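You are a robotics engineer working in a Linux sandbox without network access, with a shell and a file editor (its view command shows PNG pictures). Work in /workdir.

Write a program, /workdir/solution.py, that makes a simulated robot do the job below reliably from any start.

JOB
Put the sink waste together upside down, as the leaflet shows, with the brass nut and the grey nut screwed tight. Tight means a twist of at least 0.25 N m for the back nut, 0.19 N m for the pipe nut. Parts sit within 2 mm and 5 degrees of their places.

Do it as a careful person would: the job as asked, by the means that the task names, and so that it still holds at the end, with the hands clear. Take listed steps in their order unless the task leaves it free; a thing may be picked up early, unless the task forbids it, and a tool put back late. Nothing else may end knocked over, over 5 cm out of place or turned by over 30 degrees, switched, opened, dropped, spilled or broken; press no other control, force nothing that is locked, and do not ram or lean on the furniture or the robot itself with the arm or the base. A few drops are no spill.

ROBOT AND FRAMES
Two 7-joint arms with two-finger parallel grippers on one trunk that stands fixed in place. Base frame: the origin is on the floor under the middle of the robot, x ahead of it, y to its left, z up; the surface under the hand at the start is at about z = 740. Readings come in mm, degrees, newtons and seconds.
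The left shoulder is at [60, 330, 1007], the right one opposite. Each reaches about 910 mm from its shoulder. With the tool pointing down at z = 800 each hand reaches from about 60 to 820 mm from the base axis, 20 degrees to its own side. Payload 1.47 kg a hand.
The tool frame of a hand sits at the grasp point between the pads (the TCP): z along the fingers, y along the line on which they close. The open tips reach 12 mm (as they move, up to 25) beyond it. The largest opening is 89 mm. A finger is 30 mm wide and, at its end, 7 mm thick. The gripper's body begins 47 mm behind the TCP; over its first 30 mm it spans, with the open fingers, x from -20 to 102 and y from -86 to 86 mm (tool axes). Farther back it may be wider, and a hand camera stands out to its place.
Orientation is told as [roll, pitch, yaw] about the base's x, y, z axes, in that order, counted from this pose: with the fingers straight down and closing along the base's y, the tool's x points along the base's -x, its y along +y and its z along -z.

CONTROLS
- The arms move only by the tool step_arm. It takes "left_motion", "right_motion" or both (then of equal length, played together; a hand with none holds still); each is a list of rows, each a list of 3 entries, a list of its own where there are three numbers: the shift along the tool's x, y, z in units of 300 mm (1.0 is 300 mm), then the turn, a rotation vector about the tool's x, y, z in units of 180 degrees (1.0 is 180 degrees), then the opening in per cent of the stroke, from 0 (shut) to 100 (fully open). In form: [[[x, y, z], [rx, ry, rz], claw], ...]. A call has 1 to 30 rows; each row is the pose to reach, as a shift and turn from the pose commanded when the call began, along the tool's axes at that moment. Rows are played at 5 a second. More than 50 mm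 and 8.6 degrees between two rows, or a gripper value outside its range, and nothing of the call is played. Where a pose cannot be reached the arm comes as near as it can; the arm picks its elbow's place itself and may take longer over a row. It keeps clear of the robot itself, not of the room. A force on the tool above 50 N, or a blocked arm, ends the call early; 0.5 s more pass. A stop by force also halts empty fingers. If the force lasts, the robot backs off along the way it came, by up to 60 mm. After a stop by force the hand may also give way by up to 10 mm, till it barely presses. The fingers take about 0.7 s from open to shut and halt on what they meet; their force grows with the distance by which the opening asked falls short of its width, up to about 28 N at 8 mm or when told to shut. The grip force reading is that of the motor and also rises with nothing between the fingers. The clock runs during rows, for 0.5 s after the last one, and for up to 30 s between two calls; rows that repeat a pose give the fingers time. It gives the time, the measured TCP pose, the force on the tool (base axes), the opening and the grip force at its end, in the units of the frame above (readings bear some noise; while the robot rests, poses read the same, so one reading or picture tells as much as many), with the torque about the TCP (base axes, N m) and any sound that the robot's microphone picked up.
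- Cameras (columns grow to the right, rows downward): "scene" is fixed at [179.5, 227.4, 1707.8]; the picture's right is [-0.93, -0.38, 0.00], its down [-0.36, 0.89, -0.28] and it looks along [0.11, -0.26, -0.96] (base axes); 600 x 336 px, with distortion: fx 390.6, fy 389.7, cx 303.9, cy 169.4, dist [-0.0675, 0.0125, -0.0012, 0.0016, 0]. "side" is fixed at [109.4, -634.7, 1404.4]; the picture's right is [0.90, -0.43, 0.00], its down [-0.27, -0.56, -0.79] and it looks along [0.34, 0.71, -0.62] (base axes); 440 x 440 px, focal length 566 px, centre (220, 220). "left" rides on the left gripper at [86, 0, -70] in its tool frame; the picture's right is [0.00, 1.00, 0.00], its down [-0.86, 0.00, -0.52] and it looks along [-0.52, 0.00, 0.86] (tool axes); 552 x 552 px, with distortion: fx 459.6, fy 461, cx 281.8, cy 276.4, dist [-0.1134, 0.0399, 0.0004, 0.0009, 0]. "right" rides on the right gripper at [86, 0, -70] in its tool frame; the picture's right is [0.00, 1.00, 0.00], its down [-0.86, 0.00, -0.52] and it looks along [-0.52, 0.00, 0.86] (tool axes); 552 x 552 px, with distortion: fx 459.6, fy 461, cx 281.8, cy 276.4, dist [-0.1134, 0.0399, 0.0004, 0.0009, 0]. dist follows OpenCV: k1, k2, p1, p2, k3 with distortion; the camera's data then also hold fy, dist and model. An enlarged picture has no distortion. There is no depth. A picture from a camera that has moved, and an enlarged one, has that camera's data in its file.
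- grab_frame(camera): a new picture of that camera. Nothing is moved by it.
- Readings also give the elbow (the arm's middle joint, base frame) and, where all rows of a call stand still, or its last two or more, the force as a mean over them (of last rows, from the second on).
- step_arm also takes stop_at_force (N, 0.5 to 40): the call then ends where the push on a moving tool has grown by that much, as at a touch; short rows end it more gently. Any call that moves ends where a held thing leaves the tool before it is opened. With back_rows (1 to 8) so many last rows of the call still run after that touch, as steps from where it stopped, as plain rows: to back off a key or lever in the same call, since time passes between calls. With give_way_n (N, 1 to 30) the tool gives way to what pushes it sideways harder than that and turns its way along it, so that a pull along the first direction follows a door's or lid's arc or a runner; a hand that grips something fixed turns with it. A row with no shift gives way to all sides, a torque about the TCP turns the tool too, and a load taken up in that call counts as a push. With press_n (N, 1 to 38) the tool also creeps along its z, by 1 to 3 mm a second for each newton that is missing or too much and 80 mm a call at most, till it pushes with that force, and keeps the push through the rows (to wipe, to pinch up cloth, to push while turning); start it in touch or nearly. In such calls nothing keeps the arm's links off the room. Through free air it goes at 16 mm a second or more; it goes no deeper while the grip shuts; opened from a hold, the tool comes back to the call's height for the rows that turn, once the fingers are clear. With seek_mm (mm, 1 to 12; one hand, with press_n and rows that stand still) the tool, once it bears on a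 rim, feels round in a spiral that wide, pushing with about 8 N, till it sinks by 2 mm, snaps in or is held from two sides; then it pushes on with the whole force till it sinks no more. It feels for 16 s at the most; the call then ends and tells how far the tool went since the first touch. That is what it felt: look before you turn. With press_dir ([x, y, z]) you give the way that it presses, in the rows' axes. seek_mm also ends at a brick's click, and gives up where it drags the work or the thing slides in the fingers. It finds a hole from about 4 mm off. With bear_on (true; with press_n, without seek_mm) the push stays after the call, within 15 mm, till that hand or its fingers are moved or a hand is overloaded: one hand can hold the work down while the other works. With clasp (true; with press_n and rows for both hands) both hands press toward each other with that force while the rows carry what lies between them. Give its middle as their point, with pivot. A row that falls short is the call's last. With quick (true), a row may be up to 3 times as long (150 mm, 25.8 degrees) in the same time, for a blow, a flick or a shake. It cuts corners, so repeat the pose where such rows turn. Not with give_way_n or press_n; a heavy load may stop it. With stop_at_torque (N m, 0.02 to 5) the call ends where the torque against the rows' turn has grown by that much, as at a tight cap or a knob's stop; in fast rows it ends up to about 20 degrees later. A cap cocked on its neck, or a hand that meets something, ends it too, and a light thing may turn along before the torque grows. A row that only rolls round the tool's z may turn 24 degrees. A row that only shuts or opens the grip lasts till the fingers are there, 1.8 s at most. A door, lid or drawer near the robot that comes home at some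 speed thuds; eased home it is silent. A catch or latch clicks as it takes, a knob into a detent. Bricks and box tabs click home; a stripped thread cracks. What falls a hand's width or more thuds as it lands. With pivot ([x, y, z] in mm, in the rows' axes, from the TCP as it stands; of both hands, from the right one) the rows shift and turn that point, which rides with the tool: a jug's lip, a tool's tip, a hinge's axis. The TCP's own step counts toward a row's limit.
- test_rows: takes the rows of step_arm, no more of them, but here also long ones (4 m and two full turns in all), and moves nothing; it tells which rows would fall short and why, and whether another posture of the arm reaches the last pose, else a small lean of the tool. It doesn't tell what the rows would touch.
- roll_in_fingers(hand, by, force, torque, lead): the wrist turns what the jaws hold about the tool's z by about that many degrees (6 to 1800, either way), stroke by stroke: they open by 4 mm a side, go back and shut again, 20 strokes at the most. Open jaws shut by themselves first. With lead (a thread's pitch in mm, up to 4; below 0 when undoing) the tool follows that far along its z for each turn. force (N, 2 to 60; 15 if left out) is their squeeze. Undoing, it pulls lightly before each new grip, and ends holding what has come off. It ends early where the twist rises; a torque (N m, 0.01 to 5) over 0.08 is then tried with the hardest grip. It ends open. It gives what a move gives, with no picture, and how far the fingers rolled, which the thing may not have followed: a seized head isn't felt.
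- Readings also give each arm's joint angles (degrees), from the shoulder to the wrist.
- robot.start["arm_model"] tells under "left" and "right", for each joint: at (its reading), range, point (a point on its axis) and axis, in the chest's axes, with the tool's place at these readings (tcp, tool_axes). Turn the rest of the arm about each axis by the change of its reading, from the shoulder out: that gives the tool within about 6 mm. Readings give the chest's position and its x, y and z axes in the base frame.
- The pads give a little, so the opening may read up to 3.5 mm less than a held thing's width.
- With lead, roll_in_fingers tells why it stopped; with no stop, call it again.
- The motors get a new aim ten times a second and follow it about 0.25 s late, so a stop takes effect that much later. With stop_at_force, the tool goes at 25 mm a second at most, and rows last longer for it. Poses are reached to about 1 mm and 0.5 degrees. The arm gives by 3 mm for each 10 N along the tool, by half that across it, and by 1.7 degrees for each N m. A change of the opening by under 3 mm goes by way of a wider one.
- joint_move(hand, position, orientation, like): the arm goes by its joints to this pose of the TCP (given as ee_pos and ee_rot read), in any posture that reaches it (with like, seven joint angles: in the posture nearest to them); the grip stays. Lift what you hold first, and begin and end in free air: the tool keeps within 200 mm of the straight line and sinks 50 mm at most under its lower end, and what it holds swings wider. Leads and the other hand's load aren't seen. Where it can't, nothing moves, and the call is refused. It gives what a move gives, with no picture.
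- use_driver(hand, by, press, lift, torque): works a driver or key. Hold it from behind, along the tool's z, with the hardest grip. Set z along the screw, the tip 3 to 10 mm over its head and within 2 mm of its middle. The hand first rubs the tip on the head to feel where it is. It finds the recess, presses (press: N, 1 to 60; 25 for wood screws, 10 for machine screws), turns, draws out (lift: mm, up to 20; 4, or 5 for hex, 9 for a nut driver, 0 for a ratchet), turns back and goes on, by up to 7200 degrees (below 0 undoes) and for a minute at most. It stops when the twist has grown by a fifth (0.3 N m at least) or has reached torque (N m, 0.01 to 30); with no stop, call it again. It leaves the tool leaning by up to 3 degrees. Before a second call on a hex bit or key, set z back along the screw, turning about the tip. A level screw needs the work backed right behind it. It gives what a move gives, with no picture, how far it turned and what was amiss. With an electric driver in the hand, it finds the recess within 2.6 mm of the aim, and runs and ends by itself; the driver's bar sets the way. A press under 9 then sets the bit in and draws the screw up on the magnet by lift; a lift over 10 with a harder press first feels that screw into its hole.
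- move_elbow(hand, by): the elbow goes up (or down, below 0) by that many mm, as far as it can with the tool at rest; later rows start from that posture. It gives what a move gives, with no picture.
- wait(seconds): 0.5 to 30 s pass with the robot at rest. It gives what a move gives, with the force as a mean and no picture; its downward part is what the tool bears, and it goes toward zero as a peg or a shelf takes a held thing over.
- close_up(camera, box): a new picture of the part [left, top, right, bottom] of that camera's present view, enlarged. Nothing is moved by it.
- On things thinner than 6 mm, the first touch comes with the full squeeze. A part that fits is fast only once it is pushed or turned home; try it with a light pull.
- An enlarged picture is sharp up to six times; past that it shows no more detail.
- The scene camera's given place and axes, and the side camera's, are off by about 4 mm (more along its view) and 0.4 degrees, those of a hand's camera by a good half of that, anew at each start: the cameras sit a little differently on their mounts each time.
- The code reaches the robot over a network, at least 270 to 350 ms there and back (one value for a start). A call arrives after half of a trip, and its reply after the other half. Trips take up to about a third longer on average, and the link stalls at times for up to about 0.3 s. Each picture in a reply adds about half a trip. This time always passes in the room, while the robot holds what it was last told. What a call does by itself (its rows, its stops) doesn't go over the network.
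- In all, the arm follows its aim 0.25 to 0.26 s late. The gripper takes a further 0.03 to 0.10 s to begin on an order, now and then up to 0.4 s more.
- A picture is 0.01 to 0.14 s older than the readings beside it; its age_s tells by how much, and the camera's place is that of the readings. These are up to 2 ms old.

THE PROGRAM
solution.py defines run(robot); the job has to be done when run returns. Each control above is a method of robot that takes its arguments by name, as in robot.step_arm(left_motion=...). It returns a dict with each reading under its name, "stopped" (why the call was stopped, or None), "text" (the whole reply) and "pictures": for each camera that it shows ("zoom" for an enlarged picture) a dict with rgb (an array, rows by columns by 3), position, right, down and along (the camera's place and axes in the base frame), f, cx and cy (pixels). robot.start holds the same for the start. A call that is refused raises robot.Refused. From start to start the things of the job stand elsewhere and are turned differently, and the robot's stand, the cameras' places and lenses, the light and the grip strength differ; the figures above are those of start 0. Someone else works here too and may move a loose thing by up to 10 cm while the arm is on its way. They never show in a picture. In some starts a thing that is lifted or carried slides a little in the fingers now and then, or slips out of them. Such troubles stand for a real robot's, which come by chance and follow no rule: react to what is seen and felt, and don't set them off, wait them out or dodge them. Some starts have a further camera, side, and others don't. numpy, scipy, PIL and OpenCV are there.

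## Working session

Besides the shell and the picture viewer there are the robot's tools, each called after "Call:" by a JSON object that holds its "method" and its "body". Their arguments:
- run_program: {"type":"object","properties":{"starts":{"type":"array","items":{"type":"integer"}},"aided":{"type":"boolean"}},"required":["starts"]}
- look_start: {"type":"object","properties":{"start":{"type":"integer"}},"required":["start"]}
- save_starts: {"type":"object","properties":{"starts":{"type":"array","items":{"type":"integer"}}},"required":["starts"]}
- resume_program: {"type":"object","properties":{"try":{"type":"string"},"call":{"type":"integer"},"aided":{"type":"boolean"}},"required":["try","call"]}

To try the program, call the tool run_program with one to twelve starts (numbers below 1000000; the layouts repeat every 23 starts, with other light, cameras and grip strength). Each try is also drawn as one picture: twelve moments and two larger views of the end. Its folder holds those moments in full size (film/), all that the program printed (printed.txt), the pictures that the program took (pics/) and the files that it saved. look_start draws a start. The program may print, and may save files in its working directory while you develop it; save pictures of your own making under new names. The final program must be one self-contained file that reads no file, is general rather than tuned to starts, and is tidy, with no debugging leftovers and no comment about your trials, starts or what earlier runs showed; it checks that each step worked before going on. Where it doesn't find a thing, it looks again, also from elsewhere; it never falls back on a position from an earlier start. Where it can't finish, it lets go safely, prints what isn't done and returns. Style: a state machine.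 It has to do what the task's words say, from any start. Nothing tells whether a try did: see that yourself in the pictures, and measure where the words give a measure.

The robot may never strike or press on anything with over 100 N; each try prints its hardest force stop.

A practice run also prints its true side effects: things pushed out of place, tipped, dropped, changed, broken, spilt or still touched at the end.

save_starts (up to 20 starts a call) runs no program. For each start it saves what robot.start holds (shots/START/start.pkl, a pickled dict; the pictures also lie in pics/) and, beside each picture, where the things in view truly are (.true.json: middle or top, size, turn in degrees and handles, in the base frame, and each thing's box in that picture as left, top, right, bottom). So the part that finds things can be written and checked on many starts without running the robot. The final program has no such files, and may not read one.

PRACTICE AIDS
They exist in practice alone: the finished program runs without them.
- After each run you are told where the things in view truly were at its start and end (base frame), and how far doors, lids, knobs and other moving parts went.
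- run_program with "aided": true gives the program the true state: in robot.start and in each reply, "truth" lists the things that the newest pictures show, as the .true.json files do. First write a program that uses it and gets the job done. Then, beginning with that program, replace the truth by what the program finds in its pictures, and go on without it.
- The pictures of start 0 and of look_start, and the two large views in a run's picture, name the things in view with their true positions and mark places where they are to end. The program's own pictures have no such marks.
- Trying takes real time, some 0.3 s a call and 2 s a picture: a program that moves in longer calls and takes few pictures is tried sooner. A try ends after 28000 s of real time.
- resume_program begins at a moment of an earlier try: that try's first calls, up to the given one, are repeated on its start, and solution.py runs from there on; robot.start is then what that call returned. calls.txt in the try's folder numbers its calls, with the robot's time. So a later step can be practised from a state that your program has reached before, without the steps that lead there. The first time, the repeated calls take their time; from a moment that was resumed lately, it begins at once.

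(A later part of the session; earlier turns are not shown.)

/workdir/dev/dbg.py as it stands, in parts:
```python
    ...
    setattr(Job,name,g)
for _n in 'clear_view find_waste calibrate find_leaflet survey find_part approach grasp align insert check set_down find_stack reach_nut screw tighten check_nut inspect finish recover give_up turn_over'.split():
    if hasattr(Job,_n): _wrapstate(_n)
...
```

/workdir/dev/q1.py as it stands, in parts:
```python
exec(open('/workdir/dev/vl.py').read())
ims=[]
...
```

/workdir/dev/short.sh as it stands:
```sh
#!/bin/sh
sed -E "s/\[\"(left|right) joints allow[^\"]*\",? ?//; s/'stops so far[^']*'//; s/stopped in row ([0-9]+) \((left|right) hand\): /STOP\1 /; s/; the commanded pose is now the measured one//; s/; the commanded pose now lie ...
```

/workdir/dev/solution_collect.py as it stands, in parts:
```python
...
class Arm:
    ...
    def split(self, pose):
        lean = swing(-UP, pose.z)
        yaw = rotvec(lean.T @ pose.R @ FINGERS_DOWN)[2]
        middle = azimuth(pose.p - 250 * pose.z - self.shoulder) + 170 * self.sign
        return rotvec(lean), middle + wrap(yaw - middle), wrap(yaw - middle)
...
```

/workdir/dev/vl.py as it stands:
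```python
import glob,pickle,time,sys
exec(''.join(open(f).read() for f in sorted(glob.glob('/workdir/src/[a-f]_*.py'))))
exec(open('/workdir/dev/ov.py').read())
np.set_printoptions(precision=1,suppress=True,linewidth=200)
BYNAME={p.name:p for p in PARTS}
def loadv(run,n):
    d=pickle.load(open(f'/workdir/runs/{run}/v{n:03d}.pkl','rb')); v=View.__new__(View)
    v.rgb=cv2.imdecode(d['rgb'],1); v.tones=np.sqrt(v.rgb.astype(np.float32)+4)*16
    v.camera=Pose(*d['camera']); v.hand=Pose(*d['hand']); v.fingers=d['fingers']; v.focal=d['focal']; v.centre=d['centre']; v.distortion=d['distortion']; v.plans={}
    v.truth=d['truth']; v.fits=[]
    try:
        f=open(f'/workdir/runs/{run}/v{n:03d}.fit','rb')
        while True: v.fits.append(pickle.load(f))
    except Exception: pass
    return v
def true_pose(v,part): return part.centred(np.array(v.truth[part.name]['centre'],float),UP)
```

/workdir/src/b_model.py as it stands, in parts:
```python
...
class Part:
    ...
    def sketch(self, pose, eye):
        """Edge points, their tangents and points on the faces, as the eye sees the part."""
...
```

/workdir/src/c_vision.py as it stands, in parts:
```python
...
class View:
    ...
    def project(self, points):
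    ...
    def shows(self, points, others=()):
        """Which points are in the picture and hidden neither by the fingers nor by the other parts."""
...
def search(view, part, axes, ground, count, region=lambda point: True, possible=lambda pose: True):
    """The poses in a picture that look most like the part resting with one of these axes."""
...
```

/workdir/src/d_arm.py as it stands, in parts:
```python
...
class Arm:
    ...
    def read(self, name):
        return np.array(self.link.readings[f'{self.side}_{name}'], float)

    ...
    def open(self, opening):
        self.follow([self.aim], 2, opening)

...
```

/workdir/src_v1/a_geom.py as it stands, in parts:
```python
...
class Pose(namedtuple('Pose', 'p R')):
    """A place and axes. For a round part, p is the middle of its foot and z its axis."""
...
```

```bash
cd /workdir; for s in 69 70 71 72 73 74 76 79 82 84 88 90; do echo == $s; grep -E "SEE" runs/026_start$s/printed.txt | awk '{print}' | python -c "
import sys,re
for l in sys.stdin:
    m=re.search(r'SEE (v\d+) (.*?) (\d\.\d\d) .*err \[(.*?)\] tilt (\d+)',l)
    if m:
        e=[float(x) for x in m[4].split()]
        if float(m[3])>0.4 and (max(abs(e[0]),abs(e[1]))>2.6 or abs(e[2])>3.5): print(l.rstrip())
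"; done
```

```text
== 69
    SEE v5 sink waste 0.76 [378.4  -8.9 774.8] tilt 0.0 err [-1.6  1.1  3.8] tilt 0
    SEE v6 sink waste 0.78 [381.3  -6.9 773.2] tilt 0.0 err [1.3 3.1 2.2] tilt 0
    SEE v9 sink waste 0.69 [377.3  -9.4 770.2] tilt 0.0 err [-2.7  0.6 -0.8] tilt 0
    SEE v13 sink waste 0.71 [382.9  -8.9 770.4] tilt 0.0 err [ 2.9  1.1 -0.6] tilt 0
    SEE v14 sink waste 0.67 [381.9  -6.6 769.9] tilt 0.0 err [ 1.9  3.4 -1.1] tilt 0
    SEE v29 tail pipe 0.51 [ 587.5 -135.8  793.7] tilt 30.1 err [214.5  44.2  -1.3] tilt 0
== 70
    SEE v2 sink waste 0.71 [533.5 -60.1 773.1] tilt 0.0 err [ 3.5 -0.1  2.1] tilt 0
    SEE v4 sink waste 0.73 [532.9 -59.7 773.5] tilt 0.0 err [2.9 0.3 2.5] tilt 0
    SEE v6 sink waste 0.77 [530.9 -63.1 773.6] tilt 0.0 err [ 0.9 -3.1  2.6] tilt 0
    SEE v7 sink waste 0.74 [528.6 -62.8 773.4] tilt 0.0 err [-1.4 -2.8  2.4] tilt 0
    SEE v11 sink waste 0.71 [531.3 -64.1 770. ] tilt 0.0 err [ 1.3 -4.1 -1. ] tilt 0
    SEE v12 sink waste 0.78 [532.8 -62.1 768.1] tilt 0.0 err [ 2.8 -2.1 -2.9] tilt 0
    SEE v13 sink waste 0.77 [533.5 -60.1 767.9] tilt 0.0 err [ 3.5 -0.1 -3.1] tilt 0
    SEE v25 tail pipe 0.43 [771.8  93.9 793.2] tilt 25.8 err [382.8 373.9   6.2] tilt 0
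== 71
    SEE v9 sink waste 0.71 [379.2  -9.2 766.9] tilt 0.0 err [-0.8  0.8 -4.1] tilt 0
    SEE v10 sink waste 0.70 [378.8  -9.9 766.5] tilt 0.0 err [-1.2  0.1 -4.5] tilt 0
    SEE v12 sink waste 0.69 [379.6 -10.2 766.6] tilt 0.0 err [-0.4 -0.2 -4.4] tilt 0
    SEE v13 sink waste 0.72 [380.8 -10.3 766.7] tilt 0.0 err [ 0.8 -0.3 -4.3] tilt 0
    SEE v14 sink waste 0.69 [381.   -9.4 766.9] tilt 0.0 err [ 1.   0.6 -4.1] tilt 0
== 72
== 73
    SEE v2 sink waste 0.73 [381.3  -8.9 775. ] tilt 0.0 err [1.3 1.1 4. ] tilt 0
    SEE v3 sink waste 0.72 [379.4  -8.2 774.8] tilt 0.0 err [-0.6  1.8  3.8] tilt 0
    SEE v4 sink waste 0.69 [380.8  -8.2 774.7] tilt 0.0 err [0.8 1.8 3.7] tilt 0
    SEE v5 sink waste 0.67 [380.4 -11.3 775.2] tilt 0.0 err [ 0.4 -1.3  4.2] tilt 0
    SEE v6 sink waste 0.71 [381.9 -10.6 774.8] tilt 0.0 err [ 1.9 -0.6  3.8] tilt 0
    SEE v7 sink waste 0.73 [379.9 -11.4 774.9] tilt 0.0 err [-0.1 -1.4  3.9] tilt 0
    SEE v8 sink waste 0.68 [378.5 -11.4 775.4] tilt 0.0 err [-1.5 -1.4  4.4] tilt 0
    SEE v27 pipe nut 0.43 [467.5 -65.5 766.8] tilt 6.8 err [205.5 110.5   8.8] tilt 11
== 74
    SEE v32 tail pipe 0.52 [ 564.  -161.   794.1] tilt 26.7 err [335.  -52.    7.1] tilt 0
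== 76
    SEE v4 sink waste 0.73 [430.6  36.7 768.7] tilt 0.0 err [ 0.6 -3.3 -2.3] tilt 0
    SEE v6 sink waste 0.73 [426.5  39.8 769.9] tilt 0.0 err [-3.5 -0.2 -1.1] tilt 0
    SEE v7 sink waste 0.78 [427.6  42.8 769.3] tilt 0.0 err [-2.4  2.8 -1.7] tilt 0
    SEE v8 sink waste 0.76 [429.8  43.1 769.8] tilt 0.0 err [-0.2  3.1 -1.2] tilt 0
    SEE v9 sink waste 0.67 [427.4  39.5 776.6] tilt 0.0 err [-2.6 -0.5  5.6] tilt 0
    SEE v10 sink waste 0.66 [428.6  37.9 777. ] tilt 0.0 err [-1.4 -2.1  6. ] tilt 0
    SEE v11 sink waste 0.67 [430.1  40.3 777.9] tilt 0.0 err [0.1 0.3 6.9] tilt 0
    SEE v12 sink waste 0.66 [434.8  37.9 775.9] tilt 0.0 err [ 4.8 -2.1  4.9] tilt 0
    SEE v13 sink waste 0.66 [434.   41.1 776.7] tilt 0.0 err [4.  1.1 5.7] tilt 0
    SEE v14 sink waste 0.67 [432.7  43.3 776.4] tilt 0.0 err [2.7 3.3 5.4] tilt 0
    SEE v25 pipe nut 0.81 [ 310.7 -120.   760. ] tilt 10.1 err [2.7 2.  3. ] tilt 10
== 79
    SEE v3 sink waste 0.73 [429.7  -7.3 773.1] tilt 0.0 err [-0.3  2.7  2.1] tilt 0
    SEE v9 sink waste 0.73 [429.9 -12.1 774.8] tilt 0.0 err [-0.1 -2.1  3.8] tilt 0
    SEE v10 sink waste 0.75 [431.4 -11.5 775.2] tilt 0.0 err [ 1.4 -1.5  4.2] tilt 0
    SEE v11 sink waste 0.72 [431.6  -8.6 775.2] tilt 0.0 err [1.6 1.4 4.2] tilt 0
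    SEE v12 sink waste 0.72 [433.1 -10.2 774.4] tilt 0.0 err [ 3.1 -0.2  3.4] tilt 0
    SEE v13 sink waste 0.74 [431.4  -8.8 774.6] tilt 0.0 err [1.4 1.2 3.6] tilt 0
    SEE v14 sink waste 0.75 [430.3  -8.4 774.6] tilt 0.0 err [0.3 1.6 3.6] tilt 0
    SEE v26 tail pipe 0.43 [ 598.  -124.3  789. ] tilt 2.3 err [322.   39.7  31. ] tilt 94
== 82
    SEE v81 cone seal 0.71 [356.7 -20.3 825.9] tilt 0.7 err [-2.3  0.7  3.9] tilt 4
    SEE v83 back nut 0.81 [359.1 -20.7 771.2] tilt 0.0 err [0.1 0.3 4.2] tilt 0
    SEE v86 back nut 0.78 [359.1 -20.5 771.4] tilt 0.0 err [0.1 0.5 4.4] tilt 0
== 84
    SEE v10 sink waste 0.74 [378.7  -6.9 771.4] tilt 0.0 err [-1.3  3.1  0.4] tilt 0
    SEE v11 sink waste 0.73 [377.2  -8.7 770.5] tilt 0.0 err [-2.8  1.3 -0.5] tilt 0
    SEE v12 sink waste 0.71 [376.9 -10.8 772.2] tilt 0.0 err [-3.1 -0.8  1.2] tilt 0
    SEE v93 sink waste 0.49 [271.6 -36.  765. ] tilt 0.0 err [ 3.6  0.  -4. ] tilt 10
    SEE v97 back nut 0.65 [262.7 -23.3 767.9] tilt 0.0 err [-0.3  1.7  4.9] tilt 6
== 88
    SEE v55 back nut 0.44 [418.7 110.6 765. ] tilt 0.0 err [  2.7  -1.4 -11. ] tilt 0
== 90
```

```bash
cd /workdir; for s in 69 70 71 72 73 74 76 79 82 84 88 90; do echo "== $s: $(grep -E '^STATE|^Setback' runs/026_start$s/printed.txt | sed -E 's/^STATE ([a-z_]+) (.*) t([0-9]+).*/\1/; s/^STATE ladder.*/L/; s/^Setback: (.*)/[\1]/' | uniq -c | awk '{n=$1; $1=""; printf "%s%s", $0, (n>1? "x" n: "")}' | sed -E 's/ approach grasp align insert check/ P/g; s/ \[the back nut is not to be seen on the stack\] recover find_stack check check_nut reach_nut screw L check check_nut/ B/g' | cut -c1-900)"; done
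```

```text
== 69:  clear_view find_waste calibratex2 find_leaflet survey P approachx2 grasp align insert check P reach_nut screw L screw [the fingers did not hold the back nut] recover find_stack [the right hand was stopped on its way] recover find_stack check check_nut reach_nut screw L check check_nut B B [the back nut is not to be seen on the stack] recover find_stack check check_nut reach_nut screw L screw L check check_nut B B B B B [the back nut is not to be seen on the stack] give_up recover
== 70:  clear_view find_waste calibratex2 find_leaflet survey P P P reach_nut screw L screw [the fingers did not hold the back nut] recover find_stack [the left hand was stopped on its way] recover find_stack check check_nut reach_nut screw L check check_nut B B B B B B B [the back nut is not to be seen on the stack] recover find_stack check
== 71:  clear_view find_waste calibratex2 find_leaflet survey P P P reach_nut screw L check check_nut B B approachx2 grasp align insert check P P reach_nut screw L screw L screw L screw L screw L screw L check check_nut P P finish
== 72:  clear_view find_waste calibratex2 [the left arm has no clear way] recover calibrate [the left arm has no clear way] recover calibrate [the left arm has no clear way] recover calibrate [the left arm has no clear way] recover calibrate [the left arm has no clear way] recover calibrate [the left arm has no clear way] recover calibrate [the left arm has no clear way] recover calibrate [the left arm has no clear way] recover calibrate [the left arm has no clear way] recover calibrate [the left arm has no clear way] recover calibrate [the left arm has no clear way] give_up recover
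== 73:  clear_view find_waste calibratex2 find_leaflet survey P approachx2 grasp align insert check P reach_nut screw L check check_nut [the back nut is not to be seen on the stack] recover find_stack check check_nut reach_nut screw L screw L check check_nut B B [the back nut is not to be seen on the stack] recover find_stack check check_nut reach_nut screw L screw L check check_nut B approach [there is no way to take the collar seal] recover find_stack check [the collar seal is not on the stack] recover find_stack check find_part P approachx2 grasp alignx2 insert check P reach_nut screw
== 74:  clear_view find_waste calibratex2 find_leaflet survey P P P reach_nut screw L check check_nut B B B B B reach_nut screw L check check_nut B approachx2 grasp align insert check P approachx2 grasp align insert
== 76:  clear_view find_waste calibratex2 find_leaflet survey P approachx2 grasp align insert check P reach_nut screw L screw [the fingers did not hold the back nut] recover find_stack [the right hand was stopped on its way] recover find_stack check check_nut reach_nut screw L check check_nut [the back nut is not to be seen on the stack] recover find_stack check check_nut reach_nut screw L check [the right hand was stopped on its way] recover find_stack check check_nut P P P reach_nut screw L screw L screw L screw L screw L screw L check check_nut P P finish
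== 79:  clear_view find_waste calibratex2 find_leaflet survey P P P reach_nut screw L screw [the fingers did not hold the back nut] recover find_stack [the right hand was stopped on its way] recover find_stack check check_nut reach_nut screw L check check_nut P P P reach_nut screw L check check_nut P P finish
== 82:  clear_view find_waste calibratex2 find_leaflet survey P approachx2 grasp align insert check P reach_nut screw L check check_nut B B approachx2 grasp align insert check P P reach_nut screw L screw L screw L screw L check check_nut P P approach [there is no way to take the cone seal] recover find_stack check approach [there is no way to take the cone seal] recover find_stack check approach [there is no way to take the cone seal] recover find_stack check approach [there is no way to take the cone seal] recover find_stack check
== 84:  clear_view find_waste calibratex2 find_leaflet survey P P P reach_nut screw L check check_nut B B B B B B B [the back nut is not to be seen on the stack] recover find_stack check check_nut reach_nut screw L [the fingers did not hold the back nut] recover find_stack check check_nut reach_nut screw L
== 88:  clear_view find_waste calibratex2 find_leaflet survey P P P reach_nut screw L screw [the fingers did not hold the back nut] recover find_stack [the left hand was stopped on its way] recover find_stack check check_nut reach_nut screw L screw [the fingers did not hold the back nut] recover find_stack [the left hand was stopped on its way] recover find_stack check check_nut reach_nut screw L screw [the fingers did not hold the back nut] recover find_stack [the left hand was stopped on its way] recover find_stack check check_nut reach_nut screw L check check_nut B B B B [the back nut is not to be seen on the stack] give_up recover
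== 90:  clear_view find_waste calibratex2 find_leaflet survey approachx2 grasp align insert check approachx2 grasp align insert check P reach_nut screw L screw [the fingers did not hold the back nut] recover find_stack [the left hand was stopped on its way] recover find_stack check check_nut reach_nut screw L check check_nut B B B B B P P P reach_nut screw L screw
```

```bash
cd /workdir; for s in 69 73 76 82 90; do echo "== $s"; grep -E "STATE (survey|approach|grasp|align)|SEE.*(fibre|rubber)" runs/026_start$s/printed.txt | head -22 | cut -c1-140; done
```

```text
== 69
STATE survey None t71.3 cpu12
    SEE v18 fibre washer 0.78 [334.9 176.1 758.9] tilt 0.3 err [-0.1  1.1  0.9] tilt 0
    SEE v22 rubber washer 0.73 [430.1 176.1 758.6] tilt 0.5 err [0.1 1.1 0.6] tilt 0
STATE approach rubber washer t139.1 cpu61
    SEE v36 rubber washer 0.78 [430.  176.1 758.8] tilt 0.2 err [0.  1.1 0.8] tilt 0
STATE grasp rubber washer t151.2 cpu63
STATE align rubber washer t156.7 cpu63
    SEE v37 rubber washer 0.75 [380.4 -23.3 818.5] tilt 0.3 err [0.4 0.7 0.5] tilt 0
    SEE v38 rubber washer 0.70 [379.4  -8.6 753.1] tilt 0.5 err [0.4 1.4 0.1] tilt 0
STATE approach fibre washer t173.3 cpu65
    SEE v39 fibre washer 0.82 [334.8 175.3 758.4] tilt 0.1 err [-0.2  0.3  0.4] tilt 0
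STATE approach fibre washer t190.7 cpu67
    SEE v40 fibre washer 0.82 [334.9 175.3 758.3] tilt 0.1 err [-0.1  0.3  0.3] tilt 0
STATE grasp fibre washer t198.5 cpu70
STATE align fibre washer t204.1 cpu70
    SEE v41 fibre washer 0.84 [387.2   5.9 816.8] tilt 0.8 err [ 0.2 -0.1  0.8] tilt 1
    SEE v42 fibre washer 0.83 [379.4  -9.9 758.5] tilt 0.3 err [-0.6  0.1  0.5] tilt 0
STATE approach back nut t218.5 cpu72
STATE grasp back nut t228.1 cpu75
STATE align back nut t234.7 cpu75
== 73
STATE survey None t72.0 cpu12
    SEE v18 fibre washer 0.80 [334.  175.8 758.8] tilt 1.9 err [-1.   0.8  0.8] tilt 0
    SEE v21 rubber washer 0.79 [429.1 176.  758.9] tilt 0.3 err [-0.9  1.   0.9] tilt 0
STATE approach rubber washer t132.9 cpu54
    SEE v34 rubber washer 0.84 [429.2 175.5 758.6] tilt 0.1 err [-0.8  0.5  0.6] tilt 0
STATE grasp rubber washer t145.4 cpu56
STATE align rubber washer t151.2 cpu56
    SEE v35 rubber washer 0.79 [366.  -16.2 817.3] tilt 0.3 err [-1.   0.8  0.3] tilt 0
    SEE v36 rubber washer 0.74 [379.3 -10.  753.4] tilt 0.3 err [-0.7  1.   0.4] tilt 0
STATE approach fibre washer t166.6 cpu57
    SEE v37 fibre washer 0.77 [335.4 175.2 758.2] tilt 0.3 err [0.4 0.2 0.2] tilt 0
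STATE approach fibre washer t182.7 cpu59
    SEE v38 fibre washer 0.77 [335.2 175.  758.6] tilt 0.3 err [ 0.2 -0.   0.6] tilt 0
STATE grasp fibre washer t191.0 cpu63
STATE align fibre washer t196.7 cpu63
    SEE v39 fibre washer 0.76 [365.5 -20.3 817.3] tilt 2.1 err [-0.5 -0.3  0.3] tilt 2
    SEE v40 fibre washer 0.74 [380.   -9.9 759.6] tilt 1.6 err [1.  0.1 1.6] tilt 0
STATE approach back nut t213.3 cpu65
STATE grasp back nut t223.0 cpu68
STATE align back nut t229.7 cpu68
STATE approach collar seal t802.4 cpu91
STATE approach collar seal t823.1 cpu95
== 76
STATE survey None t73.3 cpu12
    SEE v18 fibre washer 0.78 [386.  225.6 758.7] tilt 1.1 err [1.  0.6 0.7] tilt 0
    SEE v21 rubber washer 0.76 [481.2 225.7 758.1] tilt 0.7 err [1.2 0.7 0.1] tilt 0
STATE approach rubber washer t139.6 cpu60
    SEE v32 rubber washer 0.72 [480.6 225.5 758.5] tilt 0.2 err [0.6 0.5 0.5] tilt 0
STATE grasp rubber washer t152.1 cpu62
STATE align rubber washer t158.8 cpu62
    SEE v33 rubber washer 0.42 [431.4  25.2 817.1] tilt 0.3 err [0.4 0.2 0.1] tilt 0
    SEE v33 rubber washer 0.42 [431.4  25.2 817.1] tilt 0.3 err [0.4 0.2 0.1] tilt 0
    SEE v34 rubber washer 0.54 [430.8  40.3 752.6] tilt 1.2 err [ 0.8  0.3 -0.4] tilt 0
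STATE approach fibre washer t178.1 cpu68
    SEE v35 fibre washer 0.82 [385.3 224.9 757.9] tilt 0.1 err [ 0.3 -0.1 -0.1] tilt 0
STATE approach fibre washer t194.8 cpu70
    SEE v36 fibre washer 0.82 [385.5 225.  758. ] tilt 0.1 err [0.5 0.  0. ] tilt 0
STATE grasp fibre washer t202.7 cpu73
STATE align fibre washer t209.3 cpu73
    SEE v37 fibre washer 0.82 [446.3  40.7 816.4] tilt 1.2 err [ 0.3 -0.3  0.4] tilt 1
    SEE v38 fibre washer 0.80 [430.   39.9 757.7] tilt 0.3 err [-0.  -0.1 -0.3] tilt 0
STATE approach back nut t224.6 cpu75
STATE grasp back nut t240.9 cpu80
STATE align back nut t247.9 cpu80
STATE approach collar seal t500.2 cpu93
== 82
STATE survey None t75.7 cpu12
    SEE v18 fibre washer 0.81 [334.4 175.5 758.9] tilt 1.9 err [-0.6  0.5  0.9] tilt 0
    SEE v21 rubber washer 0.78 [429.5 175.7 759.1] tilt 0.6 err [-0.5  0.7  1.1] tilt 0
STATE approach rubber washer t136.0 cpu53
    SEE v32 rubber washer 0.83 [428.9 175.2 758.8] tilt 0.1 err [-1.1  0.2  0.8] tilt 0
STATE grasp rubber washer t148.8 cpu55
STATE align rubber washer t154.9 cpu55
    SEE v33 rubber washer 0.81 [372.  -22.3 816.4] tilt 0.4 err [-1.   0.7  0.4] tilt 0
    SEE v34 rubber washer 0.74 [382.  -10.2 753.1] tilt 0.8 err [-1.   0.8  0.1] tilt 0
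STATE approach fibre washer t175.0 cpu56
    SEE v35 fibre washer 0.79 [335.1 175.4 758.3] tilt 0.1 err [0.1 0.4 0.3] tilt 0
STATE approach fibre washer t192.4 cpu58
    SEE v36 fibre washer 0.80 [334.9 175.2 758.2] tilt 0.3 err [-0.1  0.2  0.2] tilt 0
STATE grasp fibre washer t200.6 cpu62
STATE align fibre washer t206.9 cpu62
    SEE v37 fibre washer 0.77 [382.3  -9.7 815.9] tilt 1.1 err [-0.7  0.3 -0.1] tilt 1
    SEE v38 fibre washer 0.80 [380.8  -9.6 757.9] tilt 0.2 err [-0.2  0.4 -0.1] tilt 0
STATE approach back nut t224.1 cpu63
STATE grasp back nut t234.0 cpu66
STATE align back nut t240.2 cpu66
STATE approach collar seal t537.1 cpu78
STATE approach collar seal t548.9 cpu84
== 90
STATE survey None t75.6 cpu12
    SEE v18 fibre washer 0.81 [434.7 174.6 758.3] tilt 1.3 err [-0.3 -0.4  0.3] tilt 0
    SEE v21 rubber washer 0.76 [529.8 174.7 758.4] tilt 0.6 err [-0.2 -0.3  0.4] tilt 0
STATE approach rubber washer t148.7 cpu63
    SEE v38 rubber washer 0.80 [529.2 175.4 757.8] tilt 0.1 err [-0.8  0.4 -0.2] tilt 0
STATE approach rubber washer t161.4 cpu65
    SEE v39 rubber washer 0.36 [529.2 175.3 758.2] tilt 0.1 err [-0.8  0.3  0.2] tilt 0
    SEE v41 rubber washer 0.41 [529.2 175.3 758.1] tilt 0.1 err [-0.8  0.3  0.1] tilt 0
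STATE grasp rubber washer t168.9 cpu73
STATE align rubber washer t180.9 cpu73
    SEE v42 rubber washer 0.79 [465.1 -17.9 817.9] tilt 3.9 err [-0.9  0.1 -0.1] tilt 4
    SEE v43 rubber washer 0.75 [480.1  -9.7 752.6] tilt 0.8 err [-0.9  0.3 -0.4] tilt 0
STATE approach fibre washer t197.4 cpu76
    SEE v44 fibre washer 0.85 [434.1 175.3 757.7] tilt 0.2 err [-0.9  0.3 -0.3] tilt 0
STATE approach fibre washer t207.8 cpu78
    SEE v45 fibre washer 0.83 [434.2 175.1 757.7] tilt 0.1 err [-0.8  0.1 -0.3] tilt 0
STATE grasp fibre washer t215.7 cpu81
STATE align fibre washer t221.9 cpu81
    SEE v46 fibre washer 0.77 [488.6 -24.4 815.7] tilt 2.2 err [-0.4 -0.4 -0.3] tilt 2
    SEE v47 fibre washer 0.79 [480.3  -9.2 757.5] tilt 0.3 err [-0.7 -0.2 -0.5] tilt 0
STATE approach back nut t238.5 cpu83
STATE grasp back nut t247.8 cpu85
```

```bash
cd /workdir; echo 73; grep -E "SEE.*collar" runs/026_start73/printed.txt | head -3; awk '/STATE approach collar/{f=1} f{print}' runs/026_start73/printed.txt | grep -vE "^      " | cut -c1-140 | head -50; echo 74;  grep -E "SEE.*collar" runs/026_start74/printed.txt | head -2; awk '/STATE approach collar/{f=1} f{print}' runs/026_start74/printed.txt | grep -vE "^      " | cut -c1-140; echo 71; grep -E "SEE.*collar" runs/026_start71/printed.txt
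```

```text
73
    SEE v20 collar seal 0.80 [282.4 -48.6 755.4] tilt 0.9 err [-0.6  0.4  0.4] tilt 0
    SEE v78 collar seal 0.00 None None 
    SEE v81 collar seal 0.00 None None 
STATE approach collar seal t802.4 cpu91
Setback: there is no way to take the collar seal
STATE recover collar seal t802.4 cpu92
STATE find_stack collar seal t802.4 cpu92
    SEE v77 back nut 0.77 [309.4 -51.2 769.3] tilt 0.0 err [-0.6 -0.2  2.3] tilt 0
STATE check collar seal t808.8 cpu92
    SEE v78 collar seal 0.00 None None 
Setback: the collar seal is not on the stack
STATE recover collar seal t813.3 cpu93
STATE find_stack collar seal t813.3 cpu93
    SEE v80 back nut 0.78 [309.4 -51.  769.5] tilt 0.0 err [-0.6 -0.   2.5] tilt 0
STATE check collar seal t816.5 cpu94
    SEE v81 collar seal 0.00 None None 
STATE find_part collar seal t820.4 cpu94
    SEE v83 collar seal 0.84 [246.6 -50.2 748. ] tilt 0.6 err [-0.4 -0.2  1. ] tilt 0
STATE approach collar seal t823.1 cpu95
    SEE v84 collar seal 0.86 [246.4 -49.5 747.5] tilt 0.2 err [-0.6  0.5  0.5] tilt 0
STATE grasp collar seal t840.8 cpu99
STATE align collar seal t846.7 cpu99
    SEE v85 collar seal 0.81 [309.6 -49.2 822.4] tilt 0.1 err [-0.4  0.8  0.4] tilt 0
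    SEE v85 sink waste 0.68 [309.3 -50.4 770.7] tilt 0.0 err [-0.7  0.6 -0.3] tilt 0
STATE insert collar seal t850.8 cpu99
STATE check collar seal t859.9 cpu99
    SEE v86 collar seal 0.84 [308.6 -51.7 794.3] tilt 0.1 err [-0.4  0.3  0.3] tilt 0
STATE approach tail pipe t863.1 cpu100
    SEE v87 tail pipe 0.00 None None 
    SEE v89 tail pipe 0.72 [461.3   6.1 767. ] tilt 92.1 err [-0.7  0.1  1. ] tilt 93
STATE approach tail pipe t872.2 cpu112
    SEE v90 tail pipe 0.72 [461.2   6.7 767.9] tilt 93.3 err [-0.8  0.7  1.9] tilt 93
STATE grasp tail pipe t894.5 cpu118
STATE align tail pipe t902.1 cpu118
    SEE v91 tail pipe 0.49 [306.4 -49.8 867.9] tilt 4.4 err [-0.6 -0.8 -0.1] tilt 4
    SEE v91 tail pipe 0.49 [306.4 -49.8 867.9] tilt 4.4 err [-0.6 -0.8 -0.1] tilt 4
    SEE v91 collar seal 0.83 [308.5 -51.5 794.1] tilt 0.0 err [-0.5  0.5  0.1] tilt 0
STATE align tail pipe t912.1 cpu122
    SEE v92 tail pipe 0.52 [307.6 -52.3 870. ] tilt 0.6 err [-0.4 -0.3 -0. ] tilt 0
    SEE v92 tail pipe 0.52 [307.6 -52.3 870. ] tilt 0.6 err [-0.4 -0.3 -0. ] tilt 0
    SEE v92 collar seal 0.80 [308.7 -51.5 794.3] tilt 0.0 err [-0.3  0.5  0.3] tilt 0
STATE insert tail pipe t917.7 cpu126
STATE check tail pipe t927.1 cpu126
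    SEE v93 tail pipe 0.65 [309.2 -50.8 843.7] tilt 0.1 err [-0.8  0.2  0.7] tilt 0
STATE approach pipe nut t931.5 cpu126
    SEE v94 pipe nut 0.84 [ 259.5 -173.7  758.1] tilt 9.9 err [-0.5  0.3  1.1] tilt 10
STATE grasp pipe nut t943.3 cpu129
STATE align pipe nut t949.8 cpu129
    SEE v95 pipe nut 0.80 [295.1 -55.  943.5] tilt 0.2 err [ 0.1 -0.   0.5] tilt 0
    SEE v95 tail pipe 0.75 [309.4 -50.5 843.6] tilt 0.2 err [-0.6  0.5  0.6] tilt 0
STATE insert pipe nut t954.8 cpu130
STATE check pipe nut t974.2 cpu130
    SEE v96 pipe nut 0.78 [309.4 -51.5 806.1] tilt 0.4 err [-0.6  0.5  1.1] tilt 0
74
    SEE v20 collar seal 0.82 [295.5   4.7 754.7] tilt 0.6 err [-0.5 -1.3 -0.3] tilt 0
    SEE v87 collar seal 0.27 [294.5  11.  759. ] tilt 21.2 err [-5.5 -9.   4. ] tilt 0
STATE approach collar seal t867.2 cpu106
    SEE v87 collar seal 0.27 [294.5  11.  759. ] tilt 21.2 err [-5.5 -9.   4. ] tilt 0
    SEE v89 collar seal 0.82 [300.1  19.4 756.3] tilt 0.2 err [ 0.1 -0.6  1.3] tilt 0
STATE approach collar seal t880.8 cpu112
    SEE v90 collar seal 0.83 [300.   19.6 756.2] tilt 0.2 err [-0.  -0.4  1.2] tilt 0
STATE grasp collar seal t892.3 cpu116
STATE align collar seal t898.4 cpu116
    SEE v91 collar seal 0.80 [288.5 -65.7 822.2] tilt 0.8 err [0.5 0.3 1.2] tilt 1
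    SEE v91 sink waste 0.68 [293.9 -50.9 771.8] tilt 0.0 err [-0.1  0.1  0.8] tilt 0
STATE insert collar seal t902.5 cpu117
STATE check collar seal t909.2 cpu117
    SEE v92 collar seal 0.79 [294.2 -50.8 795.3] tilt 0.2 err [ 0.2 -0.8  1.3] tilt 0
STATE approach tail pipe t912.2 cpu118
    SEE v93 tail pipe 0.80 [ 229.  -108.7  788.4] tilt 0.3 err [-0.   0.3  1.4] tilt 0
STATE grasp tail pipe t923.0 cpu125
STATE align tail pipe t929.9 cpu125
    SEE v94 tail pipe 0.81 [290.8 -64.5 868.1] tilt 0.4 err [0.8 0.5 1.1] tilt 0
    SEE v94 collar seal 0.70 [294.3 -50.3 794.9] tilt 0.0 err [ 0.3 -0.3  0.9] tilt 0
STATE insert tail pipe t932.7 cpu126
STATE check tail pipe t957.4 cpu126
    SEE v95 tail pipe 0.81 [296.7 -53.8 844.2] tilt 0.3 err [0.7 0.2 1.2] tilt 0
STATE approach pipe nut t962.0 cpu126
    SEE v96 pipe nut 0.82 [489.5 -93.2 760.5] tilt 14.5 err [-0.5 -0.2  1.5] tilt 14
STATE approach pipe nut t976.8 cpu131
    SEE v97 pipe nut 0.84 [490.  -93.  760.3] tilt 14.4 err [-0.   0.   1.3] tilt 14
STATE grasp pipe nut t982.3 cpu134
STATE align pipe nut t988.9 cpu134
    SEE v98 pipe nut 0.77 [309.  -62.  941.8] tilt 0.5 err [-0.  -0.   0.8] tilt 0
    SEE v98 tail pipe 0.75 [296.2 -54.1 844.3] tilt 0.2 err [ 0.2 -0.1  1.3] tilt 0
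STATE insert pipe nut t992.7 cpu135
TIME CAP
END t 1004.3 stack 6 tight 1
71
    SEE v28 collar seal 0.79 [271.4 -94.8 753.3] tilt 21.0 err [0.4 0.2 1.3] tilt 21
    SEE v57 collar seal 0.00 None None 
    SEE v59 collar seal 0.85 [224.7 -55.5 747. ] tilt 0.4 err [ 0.7  0.5 -0. ] tilt 0
    SEE v60 collar seal 0.83 [224.6 -55.6 747.1] tilt 0.1 err [0.6 0.4 0.1] tilt 0
    SEE v61 collar seal 0.83 [365.2 -11.9 822.5] tilt 0.1 err [ 0.2  0.1 -0.5] tilt 0
    SEE v62 collar seal 0.78 [362.6 -24.2 794.2] tilt 0.2 err [ 0.6 -0.2  0.2] tilt 0
    SEE v64 collar seal 0.84 [362.5 -24.8 795.1] tilt 0.0 err [ 0.5 -0.8  1.1] tilt 0
```

```bash
cd /workdir; for s in 69 70 71 73 74 76 79 82 84 88 90; do awk -v s=$s '/^STATE/{f=0} /STATE insert/{f=1; name=$3" "$4} f&&/STOP|stopped|seek/{print s, name, $0}' runs/026_start$s/printed.txt | dev/short.sh 380; done
```

```text
69 back nut       r step_16 t245.5 [381.0, -7.1, 796.1] [-0.1, -0.3, -119.7] F [0.9, 1.1, -1.0] T [0.05, 0.08, 0.03] g 60.8 26.5 q [56, 13, -10, 131, 4, 35, -18] STOP16 TOUCH; the commanded pose now lies on the row's line, as far along as the tool got ] {'stop_at_force': 7}
71 rubber washer       l step_20 t162.5 [384.3, -8.9, 792.1] [-0.4, -0.2, 45.5] F [0.9, 0.3, 0.1] T [0.0, -0.04, -0.02] g 68.2 28.2 q [27, 16, 18, 128, -9, 35, -81] STOP15 TOUCH; the commanded pose now lies on the row's line, as far along as the tool got ] {'stop_at_force': 7}
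71 rubber washer       l step_1 t167.4 [382.5, -10.8, 770.5] [0.0, -0.4, 45.4] F [-1.05, 1.32, 5.7] T [0.06, 0.03, -0.02] g 68.2 27.9 q [28, 20, 17, 128, -12, 32, -79] STOP1 it sank and bears again, or is held from two sides 'the left tool went since the first touch: [-2.2, -1.5, -21.5]'] {'press_n': 10.0, 'seek_mm': 3}
71 back nut       r step_15 t239.8 [381.1, -14.6, 796.4] [-0.3, 0.1, -90.1] F [0.6, 0.7, 0.5] T [0.01, 0.06, 0.0] g 61.3 26.7 q [46, 12, -2, 132, 1, 34, -46] STOP15 TOUCH; the commanded pose now lies on the row's line, as far along as the tool got ] {'stop_at_force': 7}
71 collar seal       l step_8 t545.5 [360.4, -30.9, 823.1] [0.2, -10.0, 74.5] F [0.0, 0.4, -0.3] T [-0.01, -0.01, 0.0] g 39.5 27.6 q [51, 16, 1, 121, -10, 49, -44] STOP6 TOUCH; the commanded pose now lies on the row's line, as far along as the tool got ] {'stop_at_force': 7}
71 collar seal       l step_1 t563.2 [361.5, -27.9, 817.5] [0.3, -9.8, 73.7] F [-0.07, -0.1, 7.8] T [-0.01, 0.06, 0.0] g 39.5 27.8 q [49, 16, 3, 121, -11, 48, -45]  'the left tool went since the first touch: [0.8, 3.7, -0.3]', ] {'press_n': 10.0, 'seek_mm': 3}
71 tail pipe       r step_7 t604.5 [355.1, -10.1, 855.5] [0.5, -73.8, -64.3] F [0.3, -0.3, 0.0] T [0.01, 0.02, -0.01] g 31.9 28.2 q [81, 43, -12, 95, -38, 100, -33] STOP5 TOUCH; the commanded pose now lies on the row's line, as far along as the tool got ] {'stop_at_force': 7}
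71 tail pipe       r step_1 t608.4 [356.0, -9.7, 849.4] [0.0, -75.6, -64.1] F [-1.93, -0.51, 7.03] T [-0.01, -0.02, -0.02] g 31.9 27.8 q [81, 45, -12, 93, -39, 102, -33] STOP1 it sank and bears again, or is held from two sides 'the right tool went since the first touch: [0.8, 0.1, -6.0]', ] {'press_n': 10.0, 'seek_mm': 3}
71 trap nut       r step_17 t927.5 [370.3, -25.9, 923.3] [0.1, 9.6, -29.7] F [0.2, 0.1, 1.6] T [-0.02, -0.01, 0.0] g 52.8 27.7 q [40, -1, 0, 125, 10, 59, -115] STOP5 TOUCH; the commanded pose now lies on the row's line, as far along as the tool got ] {'stop_at_force': 7}
71 trap nut       r step_1 t934.5 [370.3, -25.8, 845.5] [0.3, 9.5, -29.7] F [-0.36, -0.76, 1.95] T [-0.03, 0.0, 0.01] g 52.8 27.7 q [40, 5, 0, 131, 12, 46, -118] STOP1 it sank and bears again, or is held from two sides 'the right tool went since the first touch: [-0.3, 0.1, -77.5]', ] {'press_n': 10.0, 'seek_mm': 3}
73 collar seal       l step_7 t855.0 [307.6, -52.1, 824.9] [0.2, -0.4, 0.3] F [-0.5, 0.0, -0.2] T [0.01, 0.01, -0.01] g 40.2 24.0 q [59, 9, -2, 130, 0, 39, -122] STOP5 TOUCH; the commanded pose now lies on the row's line, as far along as the tool got ] {'stop_at_force': 7}
73 collar seal       l step_1 t858.0 [307.4, -51.8, 818.7] [0.1, -0.4, 0.4] F [-0.77, 1.68, 6.75] T [0.0, 0.0, -0.01] g 40.2 23.6 q [59, 10, -2, 131, 0, 38, -122] STOP1 it sank and bears again, or is held from two sides 'the left tool went since the first touch: [-0.7, 0.6, -5.9]', ] {'press_n': 10.0, 'seek_mm': 3}
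73 pipe nut       l step_18 t961.4 [309.2, -52.4, 903.0] [-0.2, 0.1, -165.7] F [-0.7, 0.2, -0.4] T [0.01, -0.01, 0.01] g 53.4 24.0 q [58, 2, -1, 125, 0, 52, 71] STOP14 TOUCH; the commanded pose now lies on the row's line, as far along as the tool got ] {'stop_at_force': 7}
73 pipe nut       l step_1 t972.4 [312.6, -50.9, 844.7] [-0.6, -0.6, -165.1] F [-0.24, 0.19, 5.44] T [0.02, 0.03, -0.02] g 52.9 23.3 q [57, 8, 0, 128, 0, 43, 70] STOP1 it sank and bears again, or is held from two sides 'the left tool went since the first touch: [3.0, 1.8, -58.4]', ] {'press_n': 10.0, 'seek_mm': 3}
74 back nut       r step_15 t240.9 [380.7, -11.6, 796.1] [0.0, 0.9, -105.0] F [-0.9, 0.2, 0.2] T [-0.05, 0.0, -0.04] g 61.0 26.9 q [48, 12, -4, 133, 2, 33, -32] STOP15 TOUCH; the commanded pose now lies on the row's line, as far along as the tool got ] {'stop_at_force': 7}
74 collar seal       r step_8 t907.6 [294.5, -47.9, 820.5] [0.6, -10.8, -105.1] F [0.2, -0.6, 0.5] T [-0.01, 0.01, -0.02] g 39.9 28.0 q [51, 1, 0, 140, -6, 48, -17] STOP8 TOUCH; the commanded pose now lies on the row's line, as far along as the tool got ] {'stop_at_force': 7}
74 tail pipe       r step_8 t937.4 [296.5, -45.2, 886.6] [-0.1, -15.3, -105.2] F [0.4, 0.0, 0.1] T [-0.01, 0.0, -0.01] g 31.7 28.1 q [49, -1, 3, 131, -5, 65, -18] STOP7 TOUCH; the commanded pose now lies on the row's line, as far along as the tool got ] {'stop_at_force': 7}
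74 tail pipe       r step_1 t955.0 [297.5, -49.0, 881.9] [0.2, -15.0, -106.3] F [0.06, -0.28, 7.59] T [-0.09, -0.15, 0.05] g 31.7 28.0 q [47, -2, 5, 132, -5, 63, -17]  'the right tool went since the first touch: [0.8, -3.2, -0.3]', ] {'press_n': 10.0, 'seek_mm': 3}
76 back nut       r step_15 t257.9 [431.0, 40.8, 794.3] [0.1, -1.2, -12.0] F [0.5, 0.2, 0.6] T [-0.03, 0.05, -0.05] g 60.8 27.3 q [44, 23, 1, 116, -2, 39, -121] STOP15 TOUCH; the commanded pose now lies on the row's line, as far along as the tool got ] {'stop_at_force': 7}
76 tail pipe       l step_8 t572.3 [414.5, 34.4, 851.8] [0.4, -73.3, -131.7] F [-0.3, -0.4, 0.9] T [-0.03, 0.01, -0.01] g 31.4 27.8 q [12, 35, 0, 107, 57, 92, 31] STOP8 TOUCH; the commanded pose now lies on the row's line, as far along as the tool got ] {'stop_at_force': 7}
79 back nut       r step_15 t243.6 [430.0, -9.4, 795.8] [0.1, 0.5, -104.8] F [0.2, -0.2, 0.2] T [-0.05, 0.0, 0.0] g 61.0 28.1 q [47, 18, -6, 124, 3, 36, -37] STOP15 TOUCH; the commanded pose now lies on the row's line, as far along as the tool got ] {'stop_at_force': 7}
79 tail pipe       l step_7 t527.2 [426.3, 1.5, 851.9] [1.2, -74.2, -123.7] F [-0.2, -0.5, 0.5] T [-0.01, -0.04, 0.0] g 31.3 27.7 q [14, 34, 1, 111, 66, 86, 32] STOP6 TOUCH; the commanded pose now lies on the row's line, as far along as the tool got ] {'stop_at_force': 7}
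79 tail pipe       l step_1 t544.8 [424.8, 3.4, 847.6] [1.2, -75.1, -124.2] F [-0.53, 0.22, 7.55] T [-0.3, 0.38, -0.09] g 31.3 27.9 q [12, 35, 2, 111, 65, 86, 31]  'the left tool went since the first touch: [-1.9, 1.5, -0.3]', ] {'press_n': 10.0, 'seek_mm': 3}
82 rubber washer       l step_20 t165.0 [382.4, -10.7, 794.0] [0.6, 0.2, 59.8] F [-1.1, 0.8, 0.9] T [-0.01, 0.02, -0.05] g 67.9 28.1 q [28, 17, 18, 127, -8, 36, -67] STOP14 TOUCH; the commanded pose now lies on the row's line, as far along as the tool got ] {'stop_at_force': 7}
82 rubber washer       l step_1 t168.9 [382.3, -10.4, 771.2] [0.3, 0.1, 59.9] F [-0.93, 1.01, 4.82] T [0.01, 0.0, 0.02] g 67.9 27.7 q [28, 20, 17, 128, -10, 33, -66] STOP1 it sank and bears again, or is held from two sides 'the left tool went since the first touch: [0.0, 0.4, -22.5]'] {'press_n': 10.0, 'seek_mm': 3}
84 back nut       r step_15 t233.5 [382.6, -9.5, 794.7] [0.0, -10.3, -174.5] F [0.4, 1.3, -0.5] T [-0.05, -0.05, 0.01] g 61.2 28.0 q [51, 18, -9, 123, 12, 47, 27] STOP15 TOUCH; the commanded pose now lies on the row's line, as far along as the tool got ] {'stop_at_force': 7}
88 back nut       l step_15 t243.6 [429.5, 90.9, 795.2] [0.0, 0.0, 134.8] F [-0.1, -0.8, -0.4] T [0.01, -0.02, -0.01] g 61.9 28.0 q [21, 11, 11, 134, -4, 33, -9] STOP15 TOUCH; the commanded pose now lies on the row's line, as far along as the tool got ] {'stop_at_force': 7}
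90 collar seal       l step_8 t867.5 [432.9, 50.7, 824.0] [-0.1, -0.8, 150.1] F [-0.1, 0.0, 0.2] T [0.02, -0.01, -0.01] g 40.0 27.8 q [27, 12, 9, 127, -3, 41, 9] STOP6 TOUCH; the commanded pose now lies on the row's line, as far along as the tool got ] {'stop_at_force': 7}
90 collar seal       l step_1 t885.3 [434.0, 46.9, 817.4] [0.0, -0.6, 150.1] F [-0.4, 0.36, 7.63] T [0.1, -0.06, -0.01] g 40.0 27.8 q [27, 13, 10, 127, -3, 40, 9]  'the left tool went since the first touch: [0.6, -3.3, -0.6]', ] {'press_n': 10.0, 'seek_mm': 3}
90 tail pipe       l step_8 t922.6 [434.6, 46.7, 882.2] [0.2, -0.3, 120.3] F [-0.6, 0.4, -0.1] T [0.01, -0.02, 0.0] g 31.2 28.0 q [21, 6, 16, 124, -2, 50, -20] STOP8 TOUCH; the commanded pose now lies on the row's line, as far along as the tool got ] {'stop_at_force': 7}
```

```bash
cd /workdir; cat dev/ov.py; export OMP_NUM_THREADS=1; cat > dev/show.py <<'EOF'
import sys
exec(open('/workdir/dev/vl.py').read())
ims=[]
for a in sys.argv[2:]:
    run,n=a.split(':'); v=loadv(run,int(n))
    items=[(BYNAME[f[0]],Pose(*f[1])) for f in v.fits if f[1] is not None]
    raw=v.rgb.copy(); im=raw.copy()
    for part,pose in items:
        pts=part.sketch(pose,v.eye)[0]; pts=pts[v.shows(pts)]
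        for x,y in v.project(pts): cv2.circle(im,(int(round(x)),int(round(y))),1,(0,255,0),-1)
    both=np.vstack([cv2.resize(raw,(480,480),interpolation=cv2.INTER_AREA),cv2.resize(im,(480,480),interpolation=cv2.INTER_AREA)])
    cv2.putText(both,a,(5,20),0,0.6,(255,255,0),2); ims.append(both)
cv2.imwrite(sys.argv[1],np.hstack(ims)[...,::-1])
EOF
python dev/show.py view/a.png 026_start90:39 026_start76:33 026_start73:91 026_start90:38
```

```text
def overlay(view,items,up=1):
    im=cv2.resize(view.rgb,None,fx=up,fy=up,interpolation=cv2.INTER_CUBIC)
    for k,(part,pose) in enumerate(items):
        if pose is None: continue
        pts=part.sketch(pose,view.eye)[0]; pts=pts[view.shows(pts,[i for i in items[:k]+items[k+1:] if i[1] is not None])]
        for u,v in (view.project(pts)+.5)*up-.5: cv2.circle(im,(int(u*16),int(v*16)),14,(255,0,255),-1,cv2.LINE_AA,4)
    return im
def imsave(f,ims,cols):
    h=max(i.shape[0] for i in ims);w=max(i.shape[1] for i in ims)
    M=np.zeros((h*((len(ims)+cols-1)//cols),w*cols,3),np.uint8)
    for k,i in enumerate(ims): M[k//cols*h:k//cols*h+i.shape[0],k%cols*w:k%cols*w+i.shape[1]]=i
    cv2.imwrite(f,M[...,::-1])
```

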